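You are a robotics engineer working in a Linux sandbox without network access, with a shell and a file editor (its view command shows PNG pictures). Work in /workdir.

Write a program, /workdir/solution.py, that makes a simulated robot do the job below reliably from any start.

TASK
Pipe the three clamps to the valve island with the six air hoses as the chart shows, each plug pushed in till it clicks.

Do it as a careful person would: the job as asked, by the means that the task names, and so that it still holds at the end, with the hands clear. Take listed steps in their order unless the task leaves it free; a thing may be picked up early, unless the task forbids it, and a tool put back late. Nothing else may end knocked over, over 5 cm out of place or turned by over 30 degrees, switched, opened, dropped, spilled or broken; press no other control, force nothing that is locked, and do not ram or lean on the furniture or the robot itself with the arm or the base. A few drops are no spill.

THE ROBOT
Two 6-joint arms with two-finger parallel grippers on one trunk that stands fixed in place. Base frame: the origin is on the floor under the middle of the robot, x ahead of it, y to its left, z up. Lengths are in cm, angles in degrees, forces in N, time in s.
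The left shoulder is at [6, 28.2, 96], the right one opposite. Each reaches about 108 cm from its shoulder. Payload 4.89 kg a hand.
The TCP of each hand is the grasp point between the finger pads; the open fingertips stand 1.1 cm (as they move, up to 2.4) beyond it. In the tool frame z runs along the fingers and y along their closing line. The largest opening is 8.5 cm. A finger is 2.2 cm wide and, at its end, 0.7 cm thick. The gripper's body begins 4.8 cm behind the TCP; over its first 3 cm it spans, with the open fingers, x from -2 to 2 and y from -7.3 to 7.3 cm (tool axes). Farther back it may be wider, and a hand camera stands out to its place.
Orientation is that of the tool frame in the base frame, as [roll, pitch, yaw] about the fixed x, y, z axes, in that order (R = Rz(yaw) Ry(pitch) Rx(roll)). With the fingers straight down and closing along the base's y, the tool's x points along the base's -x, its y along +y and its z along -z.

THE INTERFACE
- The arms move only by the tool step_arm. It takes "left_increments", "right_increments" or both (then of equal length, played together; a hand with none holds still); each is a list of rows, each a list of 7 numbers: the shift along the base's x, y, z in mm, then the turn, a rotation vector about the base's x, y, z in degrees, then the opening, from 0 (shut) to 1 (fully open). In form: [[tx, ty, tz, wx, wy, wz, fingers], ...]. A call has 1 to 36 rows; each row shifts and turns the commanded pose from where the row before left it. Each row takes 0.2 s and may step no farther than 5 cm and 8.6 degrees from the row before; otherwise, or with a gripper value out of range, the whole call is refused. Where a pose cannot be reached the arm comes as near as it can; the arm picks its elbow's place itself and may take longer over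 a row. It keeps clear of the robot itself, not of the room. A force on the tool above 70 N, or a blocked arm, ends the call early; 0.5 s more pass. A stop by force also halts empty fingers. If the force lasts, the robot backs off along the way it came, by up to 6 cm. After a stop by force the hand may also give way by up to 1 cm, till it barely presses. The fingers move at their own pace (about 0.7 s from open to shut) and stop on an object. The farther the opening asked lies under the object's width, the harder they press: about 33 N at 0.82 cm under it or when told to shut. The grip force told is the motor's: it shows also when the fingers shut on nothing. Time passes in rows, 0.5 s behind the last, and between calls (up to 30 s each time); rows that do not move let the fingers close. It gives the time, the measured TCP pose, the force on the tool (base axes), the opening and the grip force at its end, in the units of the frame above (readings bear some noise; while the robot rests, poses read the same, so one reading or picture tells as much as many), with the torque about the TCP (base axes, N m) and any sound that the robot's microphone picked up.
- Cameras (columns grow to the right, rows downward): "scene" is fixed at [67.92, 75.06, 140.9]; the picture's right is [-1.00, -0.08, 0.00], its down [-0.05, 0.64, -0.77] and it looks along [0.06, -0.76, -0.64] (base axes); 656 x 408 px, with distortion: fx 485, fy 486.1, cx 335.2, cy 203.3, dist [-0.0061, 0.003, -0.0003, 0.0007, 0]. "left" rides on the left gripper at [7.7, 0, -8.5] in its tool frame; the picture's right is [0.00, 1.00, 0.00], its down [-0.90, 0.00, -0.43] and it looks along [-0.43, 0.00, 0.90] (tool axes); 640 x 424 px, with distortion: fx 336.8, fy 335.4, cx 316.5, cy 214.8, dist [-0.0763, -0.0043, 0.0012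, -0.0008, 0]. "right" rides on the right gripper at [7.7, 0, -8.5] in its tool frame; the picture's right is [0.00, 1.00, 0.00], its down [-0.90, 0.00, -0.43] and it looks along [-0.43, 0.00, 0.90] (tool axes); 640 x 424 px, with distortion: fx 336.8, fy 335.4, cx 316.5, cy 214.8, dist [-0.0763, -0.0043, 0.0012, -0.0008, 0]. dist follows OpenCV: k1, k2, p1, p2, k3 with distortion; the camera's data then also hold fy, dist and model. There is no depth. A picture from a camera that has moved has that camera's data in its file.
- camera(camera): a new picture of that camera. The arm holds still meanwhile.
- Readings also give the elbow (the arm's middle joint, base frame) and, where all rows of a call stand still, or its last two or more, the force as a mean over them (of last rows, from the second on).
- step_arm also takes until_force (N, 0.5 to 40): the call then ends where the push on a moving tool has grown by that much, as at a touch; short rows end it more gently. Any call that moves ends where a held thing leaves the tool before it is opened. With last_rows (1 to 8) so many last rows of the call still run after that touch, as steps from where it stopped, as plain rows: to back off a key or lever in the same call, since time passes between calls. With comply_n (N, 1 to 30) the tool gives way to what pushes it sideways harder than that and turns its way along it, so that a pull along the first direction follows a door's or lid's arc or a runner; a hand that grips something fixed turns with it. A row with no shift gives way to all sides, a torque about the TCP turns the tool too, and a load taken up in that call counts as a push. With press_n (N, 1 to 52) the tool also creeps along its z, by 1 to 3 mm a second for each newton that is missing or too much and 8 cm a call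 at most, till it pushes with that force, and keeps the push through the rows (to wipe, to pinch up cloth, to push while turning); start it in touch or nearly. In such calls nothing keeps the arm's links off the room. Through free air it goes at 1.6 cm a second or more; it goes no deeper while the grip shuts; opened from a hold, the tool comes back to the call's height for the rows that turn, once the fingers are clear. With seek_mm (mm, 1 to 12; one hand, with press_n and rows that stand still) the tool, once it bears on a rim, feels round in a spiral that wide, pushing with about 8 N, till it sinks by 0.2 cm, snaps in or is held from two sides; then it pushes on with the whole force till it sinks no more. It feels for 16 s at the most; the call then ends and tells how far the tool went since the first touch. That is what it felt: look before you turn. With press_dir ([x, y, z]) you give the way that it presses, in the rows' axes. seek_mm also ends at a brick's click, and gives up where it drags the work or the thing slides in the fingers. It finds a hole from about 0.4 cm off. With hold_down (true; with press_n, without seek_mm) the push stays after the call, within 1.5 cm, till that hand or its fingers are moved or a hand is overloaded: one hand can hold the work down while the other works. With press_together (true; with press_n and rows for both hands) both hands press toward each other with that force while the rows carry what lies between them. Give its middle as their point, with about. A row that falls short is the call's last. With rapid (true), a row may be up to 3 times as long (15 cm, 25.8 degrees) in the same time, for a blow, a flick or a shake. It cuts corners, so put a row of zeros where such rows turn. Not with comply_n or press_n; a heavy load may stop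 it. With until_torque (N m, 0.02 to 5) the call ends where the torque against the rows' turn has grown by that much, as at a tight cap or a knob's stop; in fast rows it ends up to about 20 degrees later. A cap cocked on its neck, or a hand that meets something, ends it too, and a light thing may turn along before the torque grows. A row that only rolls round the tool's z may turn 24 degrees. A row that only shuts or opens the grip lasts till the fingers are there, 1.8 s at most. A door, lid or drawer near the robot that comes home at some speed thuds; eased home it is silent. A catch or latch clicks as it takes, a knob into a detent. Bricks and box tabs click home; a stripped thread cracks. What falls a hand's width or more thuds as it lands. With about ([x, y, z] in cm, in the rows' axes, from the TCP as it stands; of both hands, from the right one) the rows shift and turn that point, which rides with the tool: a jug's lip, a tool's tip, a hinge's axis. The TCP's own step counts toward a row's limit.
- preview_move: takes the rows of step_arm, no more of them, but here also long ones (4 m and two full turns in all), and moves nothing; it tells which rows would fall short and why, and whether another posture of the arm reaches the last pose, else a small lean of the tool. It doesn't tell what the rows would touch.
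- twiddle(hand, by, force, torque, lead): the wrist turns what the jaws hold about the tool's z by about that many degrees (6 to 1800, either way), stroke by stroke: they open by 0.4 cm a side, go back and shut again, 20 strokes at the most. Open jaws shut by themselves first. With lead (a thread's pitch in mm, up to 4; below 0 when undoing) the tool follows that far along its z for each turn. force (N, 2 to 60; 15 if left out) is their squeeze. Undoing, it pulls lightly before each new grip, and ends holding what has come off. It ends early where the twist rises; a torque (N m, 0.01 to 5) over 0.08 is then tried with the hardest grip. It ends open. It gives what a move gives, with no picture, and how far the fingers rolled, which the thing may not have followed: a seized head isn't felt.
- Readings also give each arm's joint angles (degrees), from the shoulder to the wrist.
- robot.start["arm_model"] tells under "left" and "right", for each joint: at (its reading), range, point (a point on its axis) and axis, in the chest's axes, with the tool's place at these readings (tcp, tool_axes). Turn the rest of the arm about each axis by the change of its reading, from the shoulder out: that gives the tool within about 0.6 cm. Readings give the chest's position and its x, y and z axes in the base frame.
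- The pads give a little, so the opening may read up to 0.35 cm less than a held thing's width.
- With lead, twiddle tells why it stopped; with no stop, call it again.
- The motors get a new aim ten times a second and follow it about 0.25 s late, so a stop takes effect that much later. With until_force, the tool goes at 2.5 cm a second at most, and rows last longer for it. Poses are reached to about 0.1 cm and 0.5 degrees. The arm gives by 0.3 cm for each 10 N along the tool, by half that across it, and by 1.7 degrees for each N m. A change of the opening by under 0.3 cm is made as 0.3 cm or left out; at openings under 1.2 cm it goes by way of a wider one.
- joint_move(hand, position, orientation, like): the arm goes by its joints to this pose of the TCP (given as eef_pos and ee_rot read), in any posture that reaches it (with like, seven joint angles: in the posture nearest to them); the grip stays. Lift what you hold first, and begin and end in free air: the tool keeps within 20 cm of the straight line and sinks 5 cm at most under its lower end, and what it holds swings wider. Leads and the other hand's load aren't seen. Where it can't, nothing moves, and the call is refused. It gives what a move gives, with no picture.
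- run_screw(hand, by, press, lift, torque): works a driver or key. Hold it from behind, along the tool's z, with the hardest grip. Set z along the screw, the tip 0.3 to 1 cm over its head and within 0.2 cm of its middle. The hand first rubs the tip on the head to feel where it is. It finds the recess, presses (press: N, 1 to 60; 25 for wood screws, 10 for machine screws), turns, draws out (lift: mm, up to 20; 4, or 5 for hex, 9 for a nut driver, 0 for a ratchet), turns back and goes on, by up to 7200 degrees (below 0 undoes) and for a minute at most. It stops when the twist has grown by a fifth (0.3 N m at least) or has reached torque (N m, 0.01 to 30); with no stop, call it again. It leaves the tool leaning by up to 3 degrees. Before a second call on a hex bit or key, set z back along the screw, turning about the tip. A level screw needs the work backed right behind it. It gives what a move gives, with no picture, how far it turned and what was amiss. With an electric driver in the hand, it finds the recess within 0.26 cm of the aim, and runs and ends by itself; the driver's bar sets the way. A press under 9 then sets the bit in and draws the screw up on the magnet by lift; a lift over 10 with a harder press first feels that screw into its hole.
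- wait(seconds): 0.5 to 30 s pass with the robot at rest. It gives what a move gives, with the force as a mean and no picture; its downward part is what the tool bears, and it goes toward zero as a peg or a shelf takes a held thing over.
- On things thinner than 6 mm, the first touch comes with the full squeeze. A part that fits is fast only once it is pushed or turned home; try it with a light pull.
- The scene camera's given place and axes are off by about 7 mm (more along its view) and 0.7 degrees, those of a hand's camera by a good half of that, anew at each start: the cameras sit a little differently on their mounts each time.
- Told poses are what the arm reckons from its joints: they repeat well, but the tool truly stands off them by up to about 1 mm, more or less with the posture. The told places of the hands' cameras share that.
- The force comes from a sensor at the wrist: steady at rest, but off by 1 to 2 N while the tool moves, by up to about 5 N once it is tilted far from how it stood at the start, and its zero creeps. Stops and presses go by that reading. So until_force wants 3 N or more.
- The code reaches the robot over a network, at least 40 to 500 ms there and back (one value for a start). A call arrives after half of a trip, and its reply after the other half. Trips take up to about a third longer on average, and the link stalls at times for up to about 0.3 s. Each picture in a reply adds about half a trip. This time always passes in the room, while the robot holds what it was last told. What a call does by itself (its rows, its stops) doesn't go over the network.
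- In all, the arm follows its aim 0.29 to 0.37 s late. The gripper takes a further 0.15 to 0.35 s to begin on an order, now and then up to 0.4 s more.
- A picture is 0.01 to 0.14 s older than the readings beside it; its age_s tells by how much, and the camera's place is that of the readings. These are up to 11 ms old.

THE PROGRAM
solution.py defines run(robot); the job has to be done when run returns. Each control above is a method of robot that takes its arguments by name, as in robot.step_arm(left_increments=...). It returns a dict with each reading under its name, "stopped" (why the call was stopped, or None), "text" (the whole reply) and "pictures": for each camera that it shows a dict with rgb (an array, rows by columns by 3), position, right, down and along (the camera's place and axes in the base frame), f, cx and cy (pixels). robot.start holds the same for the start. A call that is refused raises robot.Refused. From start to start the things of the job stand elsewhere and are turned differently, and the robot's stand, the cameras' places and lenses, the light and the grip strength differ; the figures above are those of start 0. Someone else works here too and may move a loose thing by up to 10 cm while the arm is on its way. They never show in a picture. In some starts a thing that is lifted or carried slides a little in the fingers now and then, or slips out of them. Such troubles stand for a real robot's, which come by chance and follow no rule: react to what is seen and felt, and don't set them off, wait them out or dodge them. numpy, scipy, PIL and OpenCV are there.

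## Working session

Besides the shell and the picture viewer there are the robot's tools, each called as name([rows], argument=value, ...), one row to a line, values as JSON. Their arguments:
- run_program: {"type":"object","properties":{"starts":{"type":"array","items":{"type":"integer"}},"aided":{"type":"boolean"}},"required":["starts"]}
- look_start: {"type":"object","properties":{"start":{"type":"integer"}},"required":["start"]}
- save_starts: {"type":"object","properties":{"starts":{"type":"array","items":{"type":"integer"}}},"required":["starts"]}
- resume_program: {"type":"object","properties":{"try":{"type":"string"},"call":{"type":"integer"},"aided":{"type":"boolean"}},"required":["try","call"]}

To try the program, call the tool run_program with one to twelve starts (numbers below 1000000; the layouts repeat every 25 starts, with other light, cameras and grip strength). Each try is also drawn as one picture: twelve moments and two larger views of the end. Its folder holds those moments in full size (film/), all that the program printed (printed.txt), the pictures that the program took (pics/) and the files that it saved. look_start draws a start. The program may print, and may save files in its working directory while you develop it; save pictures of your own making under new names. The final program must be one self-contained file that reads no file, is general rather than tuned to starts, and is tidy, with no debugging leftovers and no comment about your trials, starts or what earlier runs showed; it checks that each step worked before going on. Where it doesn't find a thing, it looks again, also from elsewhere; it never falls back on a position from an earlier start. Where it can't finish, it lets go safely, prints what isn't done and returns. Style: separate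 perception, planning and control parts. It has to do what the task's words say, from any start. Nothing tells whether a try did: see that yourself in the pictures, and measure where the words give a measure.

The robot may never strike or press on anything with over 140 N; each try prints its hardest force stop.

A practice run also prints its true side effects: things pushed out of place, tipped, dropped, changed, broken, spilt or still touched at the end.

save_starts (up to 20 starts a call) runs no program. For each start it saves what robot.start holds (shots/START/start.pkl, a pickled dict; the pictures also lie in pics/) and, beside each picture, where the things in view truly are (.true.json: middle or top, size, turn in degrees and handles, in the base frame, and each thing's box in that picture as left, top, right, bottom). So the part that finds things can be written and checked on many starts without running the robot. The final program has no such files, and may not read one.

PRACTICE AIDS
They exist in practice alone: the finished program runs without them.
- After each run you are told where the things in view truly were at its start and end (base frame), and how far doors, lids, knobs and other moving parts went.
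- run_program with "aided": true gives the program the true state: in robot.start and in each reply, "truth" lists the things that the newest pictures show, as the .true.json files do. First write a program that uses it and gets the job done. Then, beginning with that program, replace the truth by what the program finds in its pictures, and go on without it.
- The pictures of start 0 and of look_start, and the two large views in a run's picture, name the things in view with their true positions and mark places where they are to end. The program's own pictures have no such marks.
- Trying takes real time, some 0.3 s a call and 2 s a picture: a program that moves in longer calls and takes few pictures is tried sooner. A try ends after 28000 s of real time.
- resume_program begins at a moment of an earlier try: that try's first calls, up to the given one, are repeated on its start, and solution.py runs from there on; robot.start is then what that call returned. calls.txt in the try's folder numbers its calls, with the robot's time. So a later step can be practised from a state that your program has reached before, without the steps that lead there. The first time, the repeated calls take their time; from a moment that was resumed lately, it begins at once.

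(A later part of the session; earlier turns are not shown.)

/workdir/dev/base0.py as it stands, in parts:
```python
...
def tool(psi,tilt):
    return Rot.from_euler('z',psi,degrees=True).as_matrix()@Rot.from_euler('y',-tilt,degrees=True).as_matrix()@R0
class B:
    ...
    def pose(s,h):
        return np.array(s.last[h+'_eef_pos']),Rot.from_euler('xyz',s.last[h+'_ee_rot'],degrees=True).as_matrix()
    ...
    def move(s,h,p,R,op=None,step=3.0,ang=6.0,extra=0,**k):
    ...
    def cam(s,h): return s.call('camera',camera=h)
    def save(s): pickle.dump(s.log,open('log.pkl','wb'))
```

View /workdir/v/a.png

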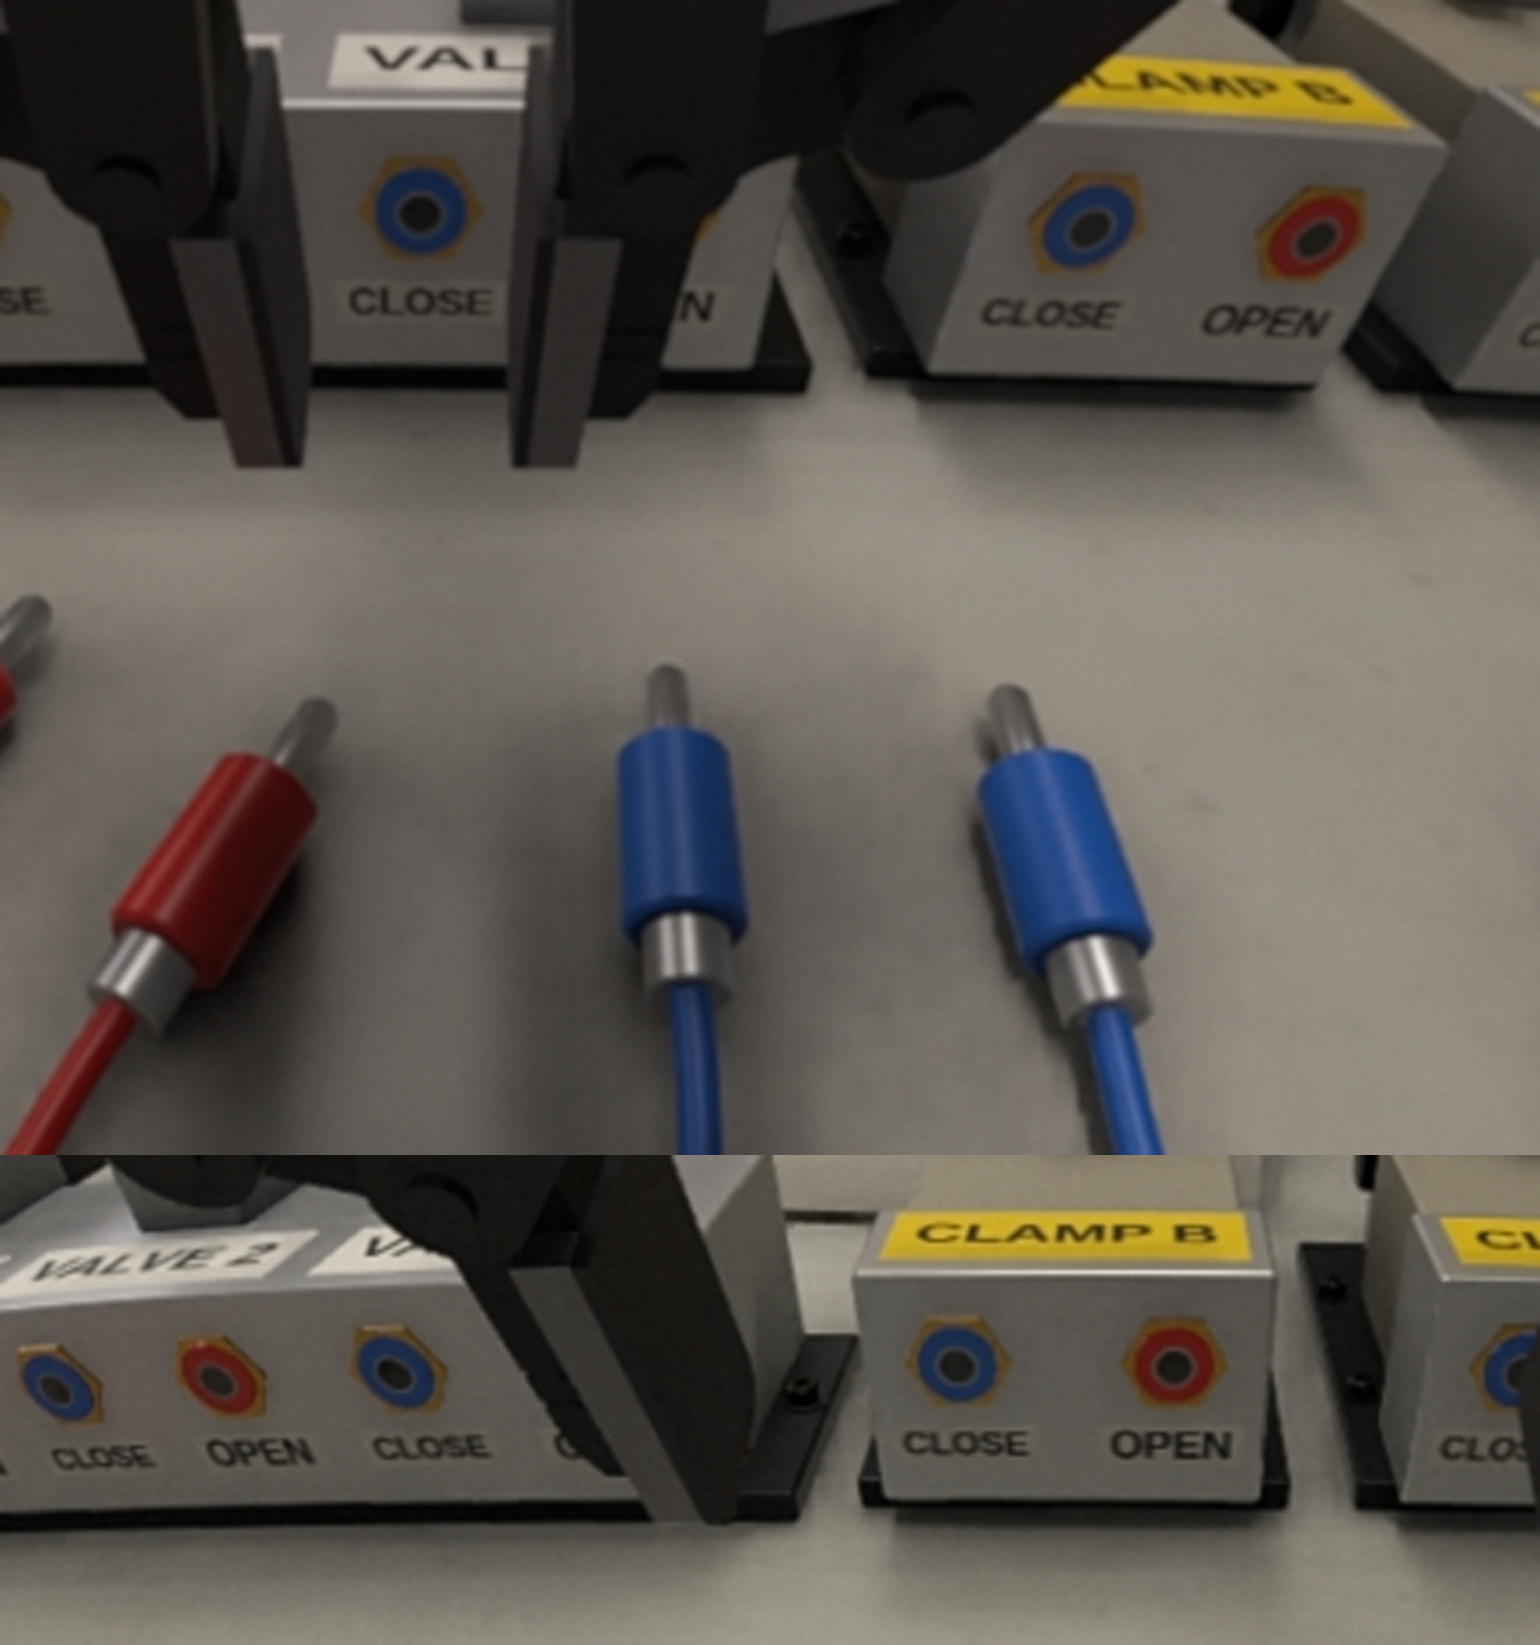

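```bash
cd /workdir; cat > dev/tri0.py <<'EOF'
import pickle,numpy as np,cv2
from scipy.optimize import least_squares
from scipy.spatial.transform import Rotation as Rot
L=pickle.load(open('/workdir/runs/003_start0/log.pkl','rb'))
pics=[(k['camera'],r['pictures'][k['camera']]) for n,k,r in L if n=='camera' and k['camera']!='scene']
def rings(rgb):
    f=rgb.astype(np.float32); out=[]
    s=f.sum(2)+30
    for col,m in (('r',(f[...,0]-f[...,1])/s>0.19),('b',(f[...,2]-f[...,0])/s>0.1)):
        cs,h=cv2.findContours(m.astype(np.uint8),cv2.RETR_CCOMP,cv2.CHAIN_APPROX_NONE)
        for c,hh in zip(cs,h[0]):
            if hh[3]<0 and hh[2]>=0 and len(c)>20:
                e=cv2.fitEllipse(c); a=cv2.contourArea(c)
                if abs(a/(np.pi/4*e[1][0]*e[1][1])-1)<0.05 and e[1][1]<60 and e[1][0]>0.45*e[1][1]:
                    ei=cv2.fitEllipse(cs[hh[2]]) if len(cs[hh[2]])>5 else None
                    if ei and np.hypot(ei[0][0]-e[0][0],ei[0][1]-e[0][1])<1.5: out.append((col,(np.array(e[0])+ei[0])/2,e[1],ei[1]))
    return out
def K(p): return np.array([[p['f'],0,p['cx']],[0,p['fy'],p['cy']],[0,0,1]])
obs=[]
for i,(h,p) in enumerate(pics):
    R=np.array([p['right'],p['down'],p['along']]).T
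    for col,c,e,ei in rings(p['rgb']):
        n=cv2.undistortPoints(c.reshape(1,1,2),K(p),p['dist']).ravel()
        d=R@[*n,1]; t=(77.8-p['position'][2])/d[2]; X=p['position']+t*d
        obs.append((i,h,col,n,X,R,p['position'],t*e[1]/p['f'],t*ei[1]/p['f']))
        print(i,h,col,np.round(c,1),np.round(X,1),np.round(obs[-1][-2:],2))
pickle.dump(obs,open('dev/obs0.pkl','wb'))
EOF
python3 dev/tri0.py
```

```text
0 left r [301.1 239.8] [88.3 23.5 77.8] [1.47 0.81]
0 left r [190.  239.2] [88.3 12.  77.8] [1.53 0.82]
0 left r [115.3 238.5] [88.2  3.9 77.8] [1.59 0.86]
0 left b [342.1 239.9] [88.4 27.7 77.8] [1.28 0.76]
1 left r [294.2 307.8] [88.5 23.6 77.8] [1.57 0.92]
1 left r [127.6 305.2] [88.4 12.  77.8] [1.7  0.95]
1 left r [ 23.4 300.9] [88.4  3.8 77.8] [1.63 0.95]
1 left b [357.  307.8] [88.5 27.8 77.8] [1.41 0.85]
1 left b [ 73.3 303.2] [88.4  7.9 77.8] [1.5 0.9]
2 left r [137.5 301.8] [88.5 12.  77.8] [1.72 0.97]
2 left b [209.1 303. ] [88.5 16.1 77.8] [1.5  0.93]
2 left b [423.1 302.7] [88.6 28.  77.8] [1.51 0.9 ]
2 left b [ 70.2 299.8] [88.4  7.9 77.8] [1.55 0.95]
3 left r [217.7 319.9] [88.5  4.1 77.8] [1.65 0.95]
3 left r [ 88.4 317. ] [88.5 -4.1 77.8] [1.69 0.99]
3 left r [539.1 315.8] [88.7 23.8 77.8] [1.67 0.96]
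3 left b [151.3 318.7] [88.5 -0.  77.8] [1.53 0.94]
3 left b [598.8 312.8] [88.7 28.1 77.8] [1.48 0.83]
4 left r [517.3 321.4] [88.6 12.4 77.8] [1.72 0.97]
4 left r [ 63.8 315.4] [ 88.4 -15.7  77.8] [1.69 0.97]
4 left b [453.9 322.5] [88.6  8.4 77.8] [1.53 0.95]
4 left b [319.3 322.8] [88.5  0.2 77.8] [1.43 0.87]
4 left b [576.2 319.4] [88.7 16.5 77.8] [1.5 0.9]
4 left b [128.2 318.4] [ 88.4 -11.4  77.8] [1.53 0.96]
5 left r [ 66.5 127.8] [ 87.7 -15.3  77.8] [1.41 0.8 ]
5 left r [451.6 125.4] [88.3 23.6 77.8] [1.49 0.87]
5 left r [175.4 124.9] [87.9 -3.8 77.8] [1.47 0.89]
5 left r [336.7 124. ] [88.2 12.1 77.8] [1.51 0.48]
5 left r [255.6 124. ] [88.1  4.2 77.8] [1.49 0.89]
5 left b [492.  126.4] [88.4 27.8 77.8] [1.27 0.73]
5 left b [104.5 126.4] [ 87.8 -11.1  77.8] [1.24 0.73]
5 left b [378.1 124.1] [88.2 16.2 77.8] [1.23 0.85]
5 left b [215.2 124.1] [88.   0.2 77.8] [1.28 0.8 ]
5 left b [296.5 123.7] [88.1  8.2 77.8] [1.28 0.84]
6 right r [561.5 244.4] [89.3 12.  77.8] [1.55 0.78]
6 right r [493.1 244.7] [89.2  3.9 77.8] [1.53 0.9 ]
6 right r [420.3 245. ] [89.1 -4.1 77.8] [1.52 0.91]
6 right r [310.7 244.9] [ 89.  -15.6  77.8] [1.45 0.87]
6 right r [206.8 244.3] [ 88.9 -26.5  77.8] [1.5  0.87]
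6 right b [457.2 244.7] [89.2 -0.1 77.8] [1.33 0.84]
6 right b [350.5 244.9] [ 89.  -11.5  77.8] [1.23 0.77]
6 right b [246.  244.4] [ 88.9 -22.4  77.8] [1.33 0.78]
7 right r [304.  323.2] [ 88.9 -15.7  77.8] [1.5  0.91]
7 right r [577.1 319.1] [89.2  3.9 77.8] [1.61 0.94]
7 right b [366.1 323.3] [ 89.  -11.5  77.8] [1.39 0.87]
7 right b [526.6 321. ] [89.2 -0.1 77.8] [1.48 0.94]
7 right b [623.3 316.6] [89.3  8.  77.8] [1.42 0.88]
8 right r [381.6 363.4] [88.7 -4.1 77.8] [1.49 0.87]
8 right r [252.  362.6] [ 88.5 -15.6  77.8] [1.45 0.88]
8 right r [549.9 358.4] [88.9 11.7 77.8] [1.61 0.93]
8 right b [425.6 362.6] [88.7 -0.2 77.8] [1.36 0.84]
8 right b [298.8 363.3] [ 88.6 -11.4  77.8] [1.26 0.82]
```

```bash
cd /workdir; cat > dev/ba0.py <<'EOF'
import pickle,numpy as np
from scipy.optimize import least_squares
from scipy.spatial.transform import Rotation as Rot
obs=pickle.load(open('dev/obs0.pkl','rb'))
Y=np.array([27.9,23.7,16.2,12.2,8.2,4.2,0.2,-3.8,-11.3,-15.5,-22.3,-26.5])
idx=[np.argmin(abs(Y-o[4][1])) for o in obs]
def res(x):
    P=x[:36].reshape(12,3); r=[]
    for o,j in zip(obs,idx):
        c=x[36:42] if o[1]=='left' else x[42:48]
        R=o[5]@Rot.from_rotvec(c[3:],degrees=True).as_matrix(); t=o[6]+o[5]@c[:3]
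        q=R.T@(P[j]-t); r+=list((q[:2]/q[2]-o[3])*336/0.5)
    r+=list(x[36:39]/0.4)+list(x[39:42]/0.4)+list(x[42:45]/0.4)+list(x[45:48]/0.4)
    return np.array(r)
x0=np.r_[np.c_[np.full(12,88.5),Y,np.full(12,77.8)].ravel(),np.zeros(12)]
s=least_squares(res,x0,loss='soft_l1')
np.set_printoptions(suppress=True,precision=2)
print(s.x[:36].reshape(12,3),s.x[36:].reshape(2,6))
r=res(s.x)[:-12].reshape(-1,2)*0.5
for i in range(9): print(i,r[[o[0]==i for o in obs]].T)
C=np.linalg.inv(s.jac.T@s.jac); print(np.sqrt(np.diag(C))[-15:])
EOF
python3 dev/ba0.py
```

```text
[[ 88.54  27.84  78.05]
 [ 88.55  23.64  78.04]
 [ 88.52  16.25  78.05]
 [ 88.54  12.24  78.04]
 [ 88.51   8.24  78.03]
 [ 88.53   4.22  78.02]
 [ 88.5    0.22  78.03]
 [ 88.52  -3.78  78.03]
 [ 88.52 -11.19  78.01]
 [ 88.52 -15.4   78.  ]
 [ 89.61 -22.52  77.05]
 [ 94.29 -28.88  73.18]] [[-0.17  0.18  0.23 -0.28  0.47 -0.26]
 [ 0.23 -0.28 -0.72 -0.08 -0.04 -0.32]]
0 [[-0.13 -0.08 -0.14  0.02]
 [-0.06 -0.14 -0.06 -0.08]]
1 [[ 0.07  0.07 -0.03  0.12  0.12]
 [ 0.18  0.18  0.23  0.2   0.16]]
2 [[-0.09 -0.08 -0.15 -0.21]
 [ 0.24  0.12 -0.06  0.16]]
3 [[-0.01 -0.04 -0.02 -0.03  0.02]
 [-0.09 -0.04 -0.13 -0.07 -0.11]]
4 [[-0.24 -0.09 -0.   -0.07 -0.05 -0.02]
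 [-0.06 -0.14 -0.18 -0.13 -0.19 -0.07]]
5 [[ 0.1   0.06  0.11  0.91  0.22  0.05  0.02  0.26  0.1   0.35]
 [-0.01  0.04 -0.02 -0.08 -0.04  0.11 -0.01  0.11  0.14  0.  ]]
6 [[ 0.55  0.25  0.18 -0.08  0.    0.21  0.05 -0.  ]
 [-0.06  0.03  0.01 -0.02  0.    0.07 -0.   -0.  ]]
7 [[ 0.28 -0.17  0.11  0.04 -0.07]
 [-0.06 -0.07 -0.03 -0.04 -0.18]]
8 [[-0.19 -0.22 -0.31 -0.15 -0.18]
 [ 0.06  0.27 -0.16  0.16  0.14]]
[8249524.89 3540347.43 6849269.75       0.33       0.08       0.05
       0.1        0.07       0.05       0.34       0.11       0.07
       0.15       0.15       0.11]
```

```bash
cd /workdir; cat dev/base0.py > solution.py; cat >> solution.py <<'EOF'
def plugs(r): 
    print([(t['name'][0],t['centre'],t.get('yaw'),t.get('tilt')) for t in r['truth'] if 'plug' in t['name']][:4])
def run(robot):
    b=B(robot); T=15; h='left'
    psi=-10; u=np.array([np.cos(np.radians(psi)),np.sin(np.radians(psi)),0])
    c=np.array([81.1,29.8,74.75])-0.35*u
    R=tool(psi,T)
    g=c-R[:,2]*2.1-0.1*u
    b.move(h,g+[0,0,6],R,op=0.33); b.cam(h)
    b.move(h,g+[0,0,0.8],R); b.cam(h)
    r=b.move(h,g+[0,0,-0.8],R,step=0.2,until_force=4); print(r['text'][:300])
    p,_=b.pose(h); print('touch',p,g)
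    g[2]=p[2]+0.2
    b.move(h,g,R)
    r=b.move(h,g,R,op=0); b.cam(h); 
    off=R.T@(c-b.pose(h)[0]); print('off',off)
    b.move(h,g+[0,0,4],R); plugs(b.cam(h))
    R=tool(0,T); port=np.array([88.52,16.25,78.03])
    at=lambda d: port+[d-1.4,0,0]-R@off
    b.move(h,at(-3.5)+[0,0,1],R); plugs(b.cam(h))
    b.move(h,at(-2.0),R); plugs(b.cam(h)); b.cam('scene')
    for d in (-1.4,-1.0,-0.6,-0.3,0,0.2,0.4):
        r=b.move(h,at(d),R,step=0.2,until_force=30,extra=2); print([l for l in r['text'].split('\n') if not l.startswith(('left_','right_','chest'))])
    plugs(b.cam(h))
    p,_=b.pose(h)
    b.move(h,p,R,op=0.33); b.cam(h)
    b.move(h,p+[-3,0,10],R); plugs(b.cam(h)); b.cam('scene')
    b.move(h,[70,22,95],R,op=1); plugs(b.cam(h))
    b.save()
EOF
```

```text
(no output)
```

run_program(starts=[0], aided=true)

```text
start 0: the program ran to its end; ended at 31 s after 30 calls; force stops 0; side effects: none; picture: runs/004_start0/film.png
truly, at the start (base frame, cm): blue air hose middle [69.4, 34.3, 74.3]; blue hose plug middle [82.0, 34.6, 74.7], turned -100.0 degrees; blue hose plug middle [81.1, 29.8, 74.7], turned -100.0 degrees; red air hose middle [71.5, 19.0, 74.3]; red hose plug middle [84.1, 17.6, 74.7], turned -107.0 degrees; red hose plug middle [82.6, 13.0, 74.7], turned -107.0 degrees; red air hose middle [67.9, 9.2, 74.3]; red hose plug middle [80.2, 6.5, 74.7], turned -113.0 degrees; red hose plug middle [78.2, 2.1, 74.7], turned -113.0 degrees; blue air hose middle [66.3, -5.0, 74.3]; blue hose plug middle [78.7, -3.5, 74.7], turned -94.0 degrees; blue hose plug middle [78.4, -8.3, 74.7], turned -94.0 degrees; red air hose middle [63.5, -16.1, 74.3]; red hose plug middle [76.1, -16.9, 74.7], turned -105.0 degrees; red hose plug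 middle [74.8, -21.5, 74.7], turned -105.0 degrees; blue air hose middle [62.8, -31.9, 74.3]
truly, at the end (base frame, cm): blue air hose middle [73.3, 23.0, 74.4]; blue hose plug middle [82.6, 34.9, 74.8], turned -50.0 degrees; blue hose plug middle [86.1, 15.0, 74.8], turned -110.0 degrees; red air hose middle [71.5, 19.0, 74.3]; red hose plug middle [84.0, 17.7, 74.7], turned -107.0 degrees; red hose plug middle [82.6, 13.0, 74.7], turned -107.0 degrees; red air hose middle [67.9, 9.2, 74.3]; red hose plug middle [80.2, 6.5, 74.7], turned -113.0 degrees; red hose plug middle [78.2, 2.1, 74.7], turned -113.0 degrees; blue air hose middle [66.3, -5.0, 74.3]; blue hose plug middle [78.7, -3.5, 74.7], turned -94.0 degrees; blue hose plug middle [78.4, -8.3, 74.7], turned -94.0 degrees; red air hose middle [63.5, -16.1, 74.3]; red hose plug middle [76.1, -16.9, 74.7], turned -105.0 degrees; red hose plug middle [74.8, -21.5, 74.7], turned -105.0 degrees; blue air hose middle [62.8, -31.9, 74.3]
9, 0.0, 68.9, 135.3, 92.4, 9.3]
['time: 18.7', "left joints allow a turn about the tool's z of: [180.0, -160.0]"]
step_arm {'until_force': 30} real 4.5 [] None
   t 20.8 err [ 0.15 -0.01 -0.04] [-0.  -0.6 -0.3] F [-25.7, 2.1, -2.0] T [-0.17, 0.37, -0.01] open 1.48 32.8 [9.3, 53.4, 0.0, 68.4, 137.3, 92.5, 8.7]
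['time: 20.8', "left joints allow a turn about the tool's z of: [180.0, -160.0]"]
step_arm {'until_force': 30} real 2.2 [] None
   t 22.1 err [ 0.18 -0.05  0.16] [-0.38 -0.5   0.19] F [-12.7, -2.6, -4.9] T [-0.34, -0.21, -0.15] open 1.48 33.1 [9.2, 53.7, 0.0, 67.5, 136.5, 92.1, 9.2]
['time: 22.1', "left joints allow a turn about the tool's z of: [180.0, -160.0]"]
step_arm {'until_force': 30} real 1.9 [] None
   t 23.4 err [ 0.24 -0.17  0.22] [-0.29 -0.7  -0.38] F [-12.6, -4.2, 2.3] T [-0.28, 0.07, -0.04] open 1.48 33.2 [9.3, 53.9, 0.0, 67.1, 136.6, 92.1, 8.6]
['time: 23.4', "left joints allow a turn about the tool's z of: [180.0, -160.0]"]
step_arm {'until_force': 30} real 2.3 [] None
   t 24.9 err [ 0.07 -0.18  0.24] [-0.29  0.1  -0.08] F [-11.6, -8.7, 5.7] T [-0.32, -0.03, -0.14] open 1.48 33.3 [9.3, 54.1, 0.0, 66.2, 135.1, 92.1, 8.9]
['time: 24.9', "left joints allow a turn about the tool's z of: [180.0, -160.0]"]
camera {'camera': 'left'} real 2.1 ['left'] None
[('b', [82.4, 35.3, 74.8], -49.0, 90), ('b', [86.3, 16.1, 78.6], -90.0, 73), ('r', [84.1, 17.6, 74.7], -107.0, 90), ('r', [82.6, 13.0, 74.7], -107.0, 90)]
step_arm {} real 3.6 [] None
   t 27.2 err [ 0.01  0.39 -0.14] [ 0.58 -0.2   0.06] F [-12.4, 0.4, 2.8] T [0.02, 0.12, -0.03] open 2.45 0.0 [9.3, 54.2, 0.0, 66.5, 135.6, 93.0, 8.9]
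camera {'camera': 'left'} real 1.5 ['left'] None
step_arm {} real 1.5 [] None
   t 28.9 err [ 0.29  0.09 -0.2 ] [ 0.48 -0.4   0.23] F [-0.1, 1.0, -0.3] T [-0.09, -0.06, -0.04] open 2.75 0.0 [9.9, 44.2, 0.0, 69.3, 128.6, 93.2, 9.6]
camera {'camera': 'left'} real 1.4 ['left'] None
[('b', [82.6, 34.9, 74.8], -50.0, 90), ('b', [86.1, 15.0, 74.8], -110.0, 90), ('r', [84.0, 17.7, 74.7], -107.0, 90), ('r', [82.6, 13.0, 74.7], -107.0, 90)]
camera {'camera': 'scene'} real 1.1 ['scene'] None
step_arm {} real 2.0 [] None
   t 31.0 err [ 0.   -0.01  0.02] [-0.29 -0.    0.12] F [-0.1, 0.8, -0.5] T [-0.09, -0.08, -0.03] open 8.47 0.1 [6.4, 22.0, 0.0, 97.9, 134.9, 91.5, 6.4]
camera {'camera': 'left'} real 1.5 ['left'] None
[('b', [82.6, 34.9, 74.8], -50.0, 90), ('b', [86.1, 15.0, 74.8], -110.0, 90), ('r', [84.0, 17.7, 74.7], -107.0, 90), ('r', [82.6, 13.0, 74.7], -107.0, 90)]
```

```bash
cd /workdir; cat > dev/sheet.py <<'EOF'
import cv2,numpy as np,glob,sys,os
# usage: sheet.py rundir [first last] ; hand pictures are turned upright
d=glob.glob('/workdir/runs/%s*'%sys.argv[1])[0]
fs=sorted(glob.glob(d+'/pics/*.png'))
num=lambda f:int(os.path.basename(f).split('_')[0])
if len(sys.argv)>2 and ',' in sys.argv[2]:
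    S=set(map(int,sys.argv[2].strip(',').split(','))); fs=[f for f in fs if num(f) in S]
elif len(sys.argv)>3: fs=[f for f in fs if int(sys.argv[2])<=num(f)<=int(sys.argv[3])]
else: fs=[f for f in fs if num(f)>0]
ims=[]
for f in fs:
    im=cv2.imread(f)
    if 'scene' not in f: im=im[::-1,::-1]
    im=cv2.resize(im,(640,424)); cv2.putText(im,os.path.basename(f)[:-4],(5,415),0,0.6,(0,255,0),2); ims.append(im)
n=3 if len(ims)>4 else 2
if len(ims)>12: n=4; ims=[cv2.resize(i,(480,318),interpolation=cv2.INTER_AREA) for i in ims]
while len(ims)%n: ims.append(ims[0]*0)
cv2.imwrite('/workdir/v/a.png',np.vstack([np.hstack(ims[i:i+n]) for i in range(0,len(ims),n)]))
EOF
python3 dev/sheet.py 004; grep -v "^camera\|^step_arm\|^left_\|^right_\|joints allow" runs/004_start0/printed.txt | cut -c1-150 | head -32
```

```text
   t 2.9 err [-0.04  0.06  0.01] [0.13 0.18 0.13] F [-0.4, 0.5, 0.3] T [-0.06, -0.1, -0.02] open 2.75 0.1 [-2.1, 40.3, 0.0, 88.9, 143.7, 87.0, -11.7]
   t 4.1 err [-0.04 -0.   -0.01] [ 0.  -0.   0.1] F [-0.2, 1.2, 0.1] T [-0.12, -0.07, -0.03] open 2.75 0.0 [-2.0, 45.0, 0.0, 89.9, 149.5, 87.0, -11.5]
   t 6.4 err [-0.   -0.    0.57] [ 0.  -0.   0.1] F [0.0, 1.1, 0.4] T [-0.16, -0.06, -0.03] open 2.75 0.1 [-2.1, 46.0, 0.0, 89.9, 150.6, 87.0, -11.5]
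time: 6.4
touch [80.12 29.97 76.55] [80.12157381 29.97252294 76.77844424]
   t 7.3 err [-0.    0.01  0.01] [ 0.   0.  -0.4] F [-0.4, 1.2, -0.2] T [-0.14, -0.1, -0.03] open 2.75 0.1 [-2.1, 45.7, 0.0, 90.0, 150.4, 86.8, -12.1]
   t 8.8 err [ 0.01 -0.    0.02] [-0.   0.   0.1] F [-0.2, 1.2, -0.3] T [-0.13, -0.08, -0.04] open 1.48 32.3 [-2.1, 45.8, 0.0, 89.9, 150.4, 87.0, -11.
off [-9.03395091e-02  1.02141432e-03  2.11546428e+00]
   t 10.0 err [ 0.07  0.01 -0.06] [-0.   0.   0.1] F [-0.3, 1.1, -0.6] T [-0.14, -0.1, -0.04] open 1.48 32.5 [-2.1, 42.2, 0.0, 89.3, 146.1, 87.0, -11.
[('b', [82.0, 34.7, 74.8], -102.0, 90), ('b', [81.2, 29.8, 78.7], -100.0, 90), ('r', [84.1, 17.6, 74.7], -107.0, 90), ('r', [82.6, 13.0, 74.7], -107.0
   t 11.9 err [-0.06 -0.08  0.01] [-0.  -0.4 -0.1] F [-0.2, 0.9, -0.4] T [-0.12, -0.07, -0.05] open 1.48 32.8 [9.8, 48.8, 0.0, 75.8, 139.7, 92.6, 9.4]
[('b', [82.4, 35.3, 74.8], -56.0, 90), ('b', [84.0, 16.1, 79.1], -90.0, 90), ('r', [84.1, 17.6, 74.7], -107.0, 90), ('r', [82.6, 13.0, 74.7], -107.0, 
   t 12.9 err [0.03 0.04 0.06] [-0.29  0.2   0.02] F [-0.7, 0.9, -0.5] T [-0.1, -0.13, -0.04] open 1.48 32.8 [9.4, 51.3, 0.0, 72.2, 138.1, 92.1, 9.2]
[('b', [82.5, 35.2, 74.8], -53.0, 90), ('b', [85.5, 16.3, 78.0], -90.0, 90), ('r', [84.1, 17.6, 74.7], -107.0, 90), ('r', [82.6, 13.0, 74.7], -107.0, 
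   t 14.9 err [-0.05  0.01 -0.06] [ 0.29  0.3  -0.02] F [-1.3, 1.2, -0.3] T [-0.13, -0.04, -0.03] open 1.48 33.0 [9.6, 52.1, 0.0, 70.6, 137.2, 92.7, 9
   t 16.6 err [-0.43  0.   -0.07] [-0.1   0.5   0.07] F [-14.4, 2.1, -0.3] T [-0.12, 0.22, 0.02] open 1.48 32.8 [9.4, 52.2, 0.0, 70.5, 137.0, 92.3, 9.
   t 18.7 err [-0.51 -0.03 -0.18] [0.19 1.3  0.15] F [-33.0, 2.6, 0.0] T [-0.06, 0.53, 0.08] open 1.48 32.9 [9.5, 52.9, 0.0, 68.9, 135.3, 92.4, 9.3]
   t 20.8 err [ 0.15 -0.01 -0.04] [-0.  -0.6 -0.3] F [-25.7, 2.1, -2.0] T [-0.17, 0.37, -0.01] open 1.48 32.8 [9.3, 53.4, 0.0, 68.4, 137.3, 92.5, 8.7]
   t 22.1 err [ 0.18 -0.05  0.16] [-0.38 -0.5   0.19] F [-12.7, -2.6, -4.9] T [-0.34, -0.21, -0.15] open 1.48 33.1 [9.2, 53.7, 0.0, 67.5, 136.5, 92.1,
   t 23.4 err [ 0.24 -0.17  0.22] [-0.29 -0.7  -0.38] F [-12.6, -4.2, 2.3] T [-0.28, 0.07, -0.04] open 1.48 33.2 [9.3, 53.9, 0.0, 67.1, 136.6, 92.1, 8
   t 24.9 err [ 0.07 -0.18  0.24] [-0.29  0.1  -0.08] F [-11.6, -8.7, 5.7] T [-0.32, -0.03, -0.14] open 1.48 33.3 [9.3, 54.1, 0.0, 66.2, 135.1, 92.1, 
[('b', [82.4, 35.3, 74.8], -49.0, 90), ('b', [86.3, 16.1, 78.6], -90.0, 73), ('r', [84.1, 17.6, 74.7], -107.0, 90), ('r', [82.6, 13.0, 74.7], -107.0, 
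   t 27.2 err [ 0.01  0.39 -0.14] [ 0.58 -0.2   0.06] F [-12.4, 0.4, 2.8] T [0.02, 0.12, -0.03] open 2.45 0.0 [9.3, 54.2, 0.0, 66.5, 135.6, 93.0, 8.9]
   t 28.9 err [ 0.29  0.09 -0.2 ] [ 0.48 -0.4   0.23] F [-0.1, 1.0, -0.3] T [-0.09, -0.06, -0.04] open 2.75 0.0 [9.9, 44.2, 0.0, 69.3, 128.6, 93.2, 9.
[('b', [82.6, 34.9, 74.8], -50.0, 90), ('b', [86.1, 15.0, 74.8], -110.0, 90), ('r', [84.0, 17.7, 74.7], -107.0, 90), ('r', [82.6, 13.0, 74.7], -107.0,
   t 31.0 err [ 0.   -0.01  0.02] [-0.29 -0.    0.12] F [-0.1, 0.8, -0.5] T [-0.09, -0.08, -0.03] open 8.47 0.1 [6.4, 22.0, 0.0, 97.9, 134.9, 91.5, 6.
[('b', [82.6, 34.9, 74.8], -50.0, 90), ('b', [86.1, 15.0, 74.8], -110.0, 90), ('r', [84.0, 17.7, 74.7], -107.0, 90), ('r', [82.6, 13.0, 74.7], -107.0,
```

View /workdir/v/a.png

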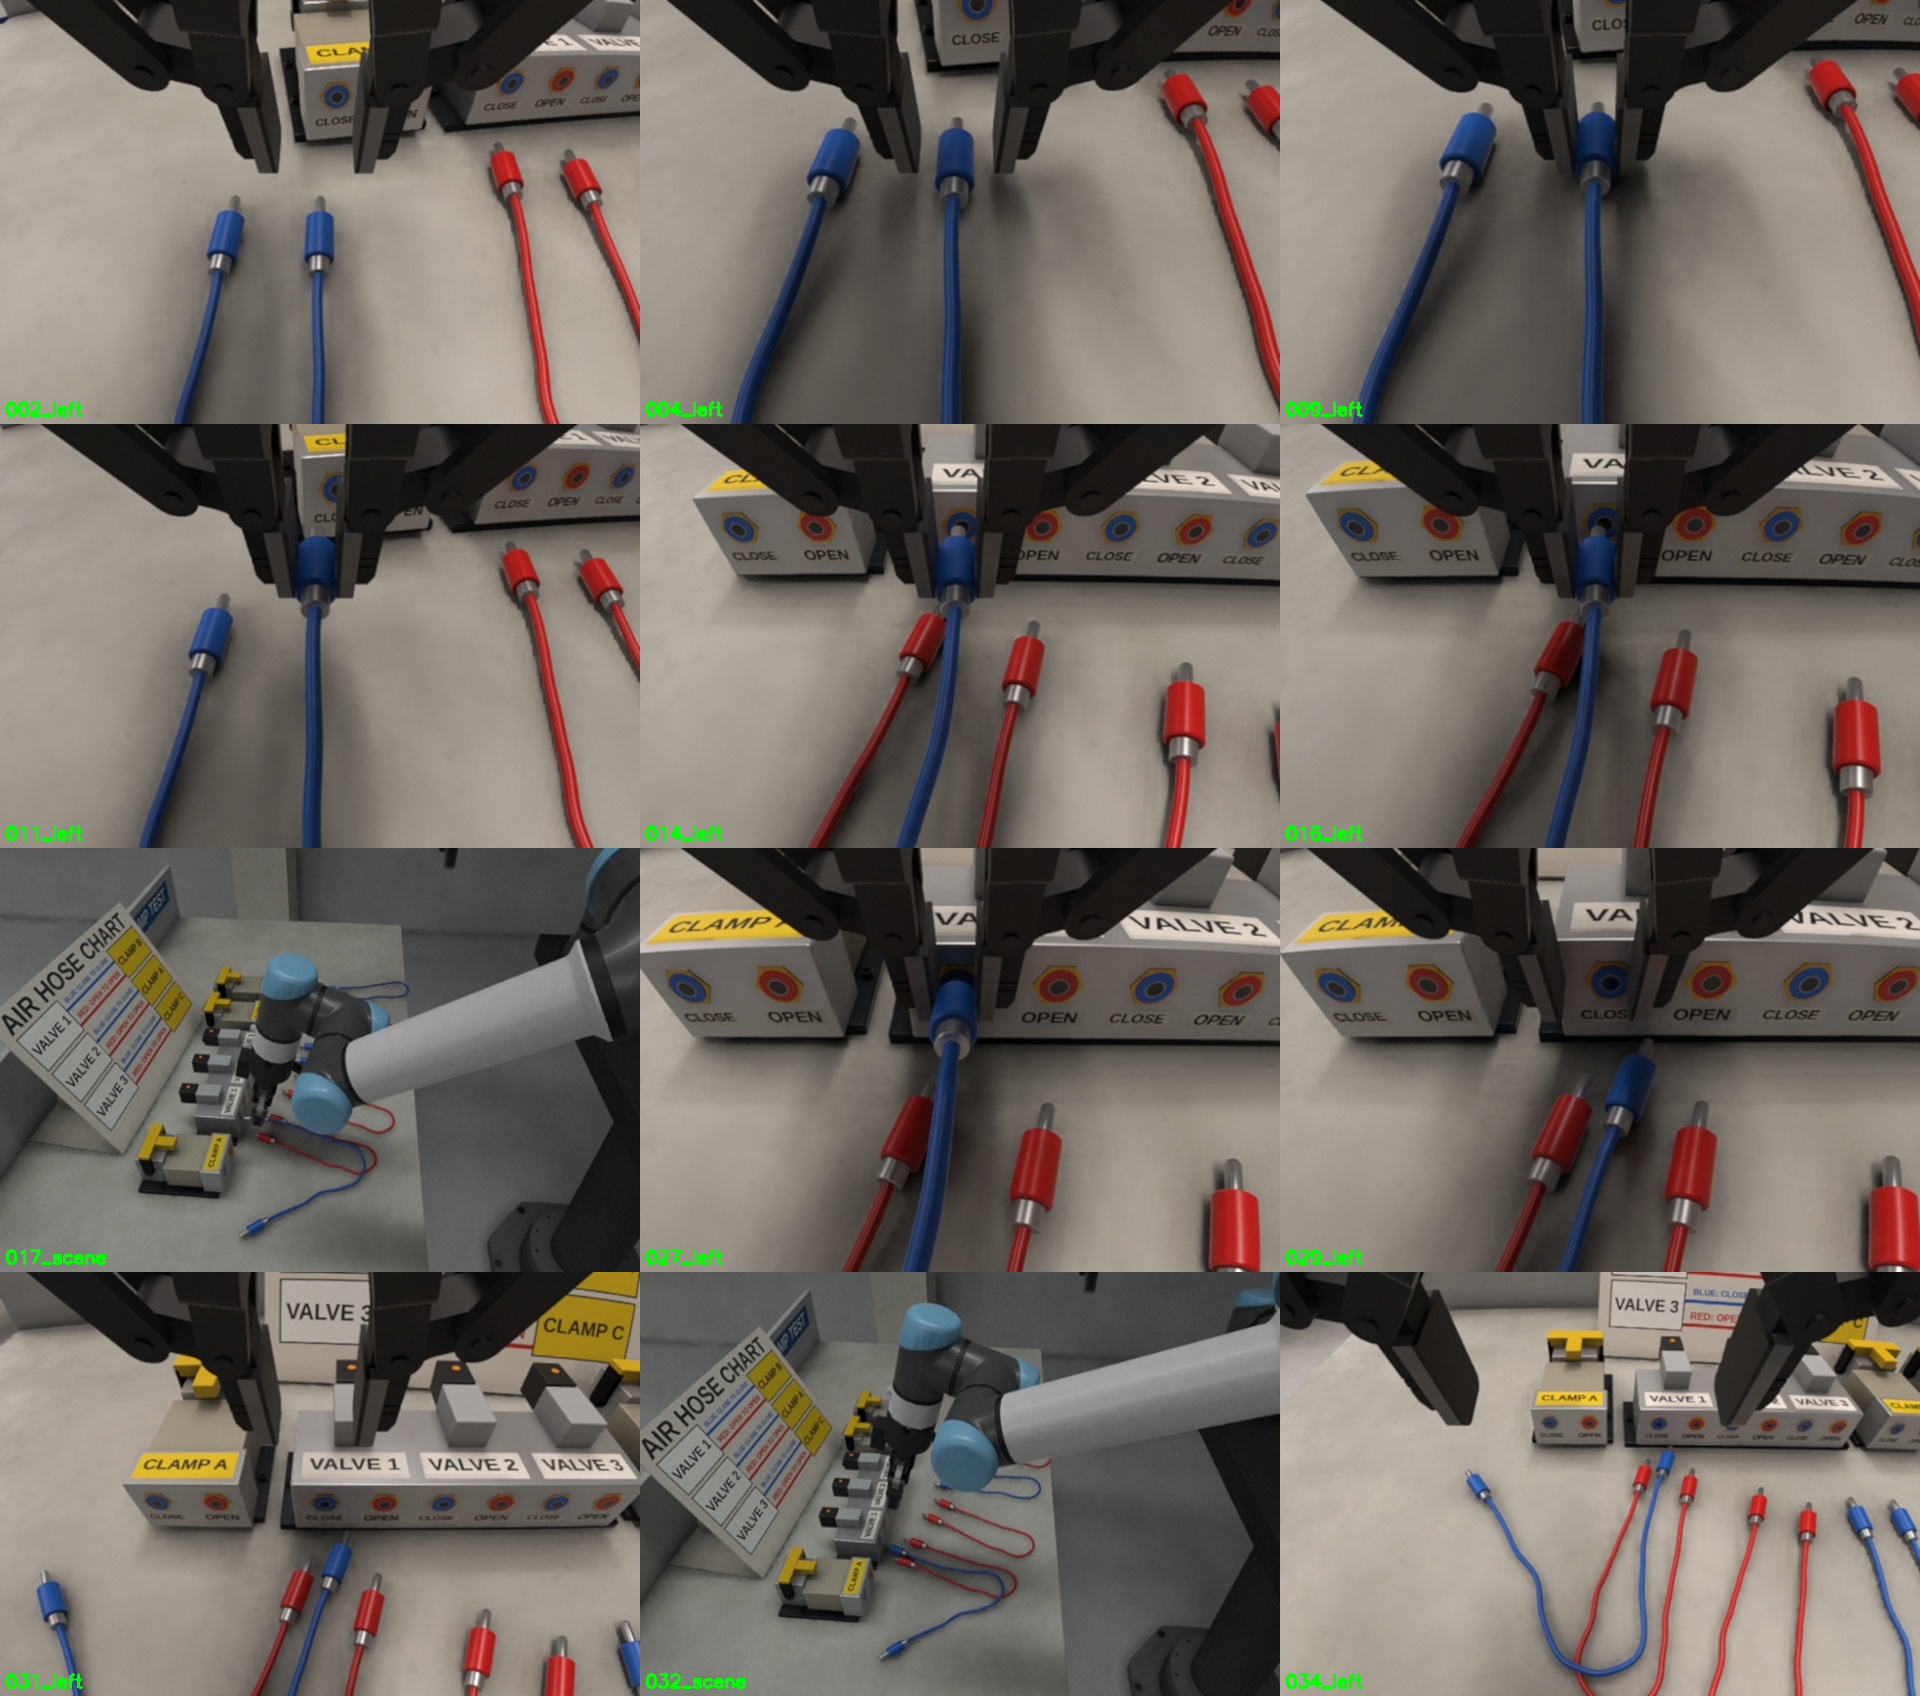

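```bash
cd /workdir; sed -n 10,20p runs/004_start0/calls.txt; cat dev/base0.py > solution.py; cat >> solution.py <<'EOF'
def plugs(r): 
    print([(t['name'][0],t['centre'],t.get('yaw'),t.get('tilt')) for t in r['truth'] if 'plug' in t['name']][:2])
def run(robot):
    b=B(robot); h='left'
    def st(rows,**k):
        r=robot.step_arm(left_increments=[[*map(float,x),0,0,0,0] for x in rows],**k); b.last=r
        print(rows[0],len(rows),r['time'],r['left_eef_pos'],r['left_ee_rot'],r['left_force'],r['left_wrist_torque'],r['stopped'],[l for l in r['text'].split('\n') if not l.startswith(('left','right','chest','time'))])
        return r
    st([[0,0,0]]); st([[0,0,0]]*3)
    for i in range(4): st([[0,0.3,0]])
    for i in range(4): st([[0,-0.3,0]])
    for i in range(3): st([[0,0,0.3]])
    for i in range(3): st([[0,0,-0.3]])
    p0=np.array(b.last['left_eef_pos'])
    for dy,dz in [(-1,0),(-2,0),(-3,0),(-1,1),(-2,1),(-1,-1),(-2,-1),(0,1),(0,-1),(-1,2),(-1,-2)]:
        print('--',dy,dz)
        st([list((p0-b.last['left_eef_pos'])*10+[0,dy,dz])])
        st([[1,0,0]]*13,until_force=4)
        st([[(p0[0]-b.last['left_eef_pos'][0])*10,0,0]])
    plugs(b.cam(h))
EOF
```

```text
10 10.1 s camera
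11 11.9 s step_arm
12 11.9 s camera
13 12.9 s step_arm
14 13.0 s camera
15 13.1 s camera
16 14.9 s step_arm
17 16.6 s step_arm
18 18.7 s step_arm
19 20.8 s step_arm
20 22.1 s step_arm
```

resume_program(try="runs/004_start0", call=14, aided=true)

```text
start 0: the program ran to its end; ended at 76 s after 50 calls; force stops 0; side effects: blue hose2 b is still touched; picture: runs/005_start0/film.png
truly, at the start (base frame, cm): blue air hose middle [69.4, 34.3, 74.3]; blue hose plug middle [82.0, 34.6, 74.7], turned -100.0 degrees; blue hose plug middle [81.1, 29.8, 74.7], turned -100.0 degrees; red air hose middle [71.5, 19.0, 74.3]; red hose plug middle [84.1, 17.6, 74.7], turned -107.0 degrees; red hose plug middle [82.6, 13.0, 74.7], turned -107.0 degrees; red air hose middle [67.9, 9.2, 74.3]; red hose plug middle [80.2, 6.5, 74.7], turned -113.0 degrees; red hose plug middle [78.2, 2.1, 74.7], turned -113.0 degrees; blue air hose middle [66.3, -5.0, 74.3]; blue hose plug middle [78.7, -3.5, 74.7], turned -94.0 degrees; blue hose plug middle [78.4, -8.3, 74.7], turned -94.0 degrees; red air hose middle [63.5, -16.1, 74.3]; red hose plug middle [76.1, -16.9, 74.7], turned -105.0 degrees; red hose plug middle [74.8, -21.5, 74.7], turned -105.0 degrees; blue air hose middle [62.8, -31.9, 74.3]
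truly, at the end (base frame, cm): blue air hose middle [73.0, 22.4, 75.2]; blue hose plug middle [82.4, 35.0, 74.8], turned -47.0 degrees; blue hose plug middle [85.5, 16.2, 77.9], turned -90.0 degrees; red air hose middle [71.5, 19.0, 74.3]; red hose plug middle [84.1, 17.6, 74.7], turned -107.0 degrees; red hose plug middle [82.6, 13.0, 74.7], turned -107.0 degrees; red air hose middle [67.9, 9.2, 74.3]; red hose plug middle [80.2, 6.5, 74.7], turned -113.0 degrees; red hose plug middle [78.2, 2.1, 74.7], turned -113.0 degrees; blue air hose middle [66.3, -5.0, 74.3]; blue hose plug middle [78.7, -3.5, 74.7], turned -94.0 degrees; blue hose plug middle [78.4, -8.3, 74.7], turned -94.0 degrees; red air hose middle [63.5, -16.1, 74.3]; red hose plug middle [76.1, -16.9, 74.7], turned -105.0 degrees; red hose plug middle [74.8, -21.5, 74.7], turned -105.0 degrees; blue air hose middle [62.8, -31.9, 74.3]
14.7, -180.0] [-0.2, 0.7, -0.6] [-0.08, -0.07, -0.04] None []
-- 0 -1
[np.float64(-0.40000000000006253), np.float64(-0.5000000000000071), np.float64(-1.4999999999999716)] 1 64.3 [84.47, 16.27, 79.92] [-179.7, 14.7, -180.0] [-0.1, 1.5, -0.2] [-0.17, -0.06, -0.06] None []
[1, 0, 0] 13 66.5 [85.05, 16.29, 79.93] [-179.7, 14.7, -180.0] [-1.1, 1.0, -0.1] [-0.12, -0.1, -0.04] stopped in row 8 (left hand): the force on the tool changed by as much as was asked; the commanded pose now lies on the row's line, as far along as the tool got ["stopped in row 8 (left hand): the force on the tool changed by as much as was asked; the commanded pose now lies on the row's line, as far along as the tool got"]
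[np.float64(-5.900000000000034), 0, 0] 1 67.4 [84.48, 16.26, 79.96] [-179.7, 14.8, 180.0] [0.2, 0.7, -0.5] [-0.08, -0.04, -0.03] None []
-- -1 2
[np.float64(-0.20000000000010232), np.float64(-0.6000000000000085), np.float64(2.700000000000074)] 1 68.3 [84.45, 16.26, 80.22] [-179.7, 14.7, -180.0] [0.1, 0.9, -0.6] [-0.1, -0.04, -0.03] None []
[1, 0, 0] 13 70.8 [85.01, 16.2, 80.2] [-179.7, 14.7, -180.0] [-0.7, 1.1, -0.6] [-0.13, -0.09, -0.05] stopped in row 9 (left hand): the force on the tool changed by as much as was asked; the commanded pose now lies on the row's line, as far along as the tool got ["stopped in row 9 (left hand): the force on the tool changed by as much as was asked; the commanded pose now lies on the row's line, as far along as the tool got"]
[np.float64(-5.500000000000114), 0, 0] 1 71.7 [84.53, 16.26, 80.22] [-179.7, 14.8, 180.0] [0.0, 1.0, -0.7] [-0.09, -0.06, -0.04] None []
-- -1 -2
[np.float64(-0.7000000000000739), np.float64(-0.6000000000000085), np.float64(-3.8999999999999773)] 1 72.6 [84.42, 16.16, 79.8] [-179.7, 14.7, 180.0] [-0.1, 0.9, 0.0] [-0.1, -0.06, -0.03] None []
[1, 0, 0] 13 75.0 [85.11, 16.15, 79.87] [-179.7, 14.7, 180.0] [-0.5, 0.9, -0.3] [-0.11, -0.11, -0.04] stopped in row 9 (left hand): the force on the tool changed by as much as was asked; the commanded pose now lies on the row's line, as far along as the tool got ["stopped in row 9 (left hand): the force on the tool changed by as much as was asked; the commanded pose now lies on the row's line, as far along as the tool got"]
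[np.float64(-6.500000000000057), 0, 0] 1 76.0 [84.49, 16.2, 79.88] [-179.7, 14.7, 180.0] [0.1, 0.9, -0.6] [-0.09, -0.05, -0.04] None []
camera {'camera': 'left'} real 2.3 ['left'] None
[('b', [82.4, 35.0, 74.8], -47.0, 90), ('b', [85.5, 16.2, 77.9], -90.0, 91)]
```

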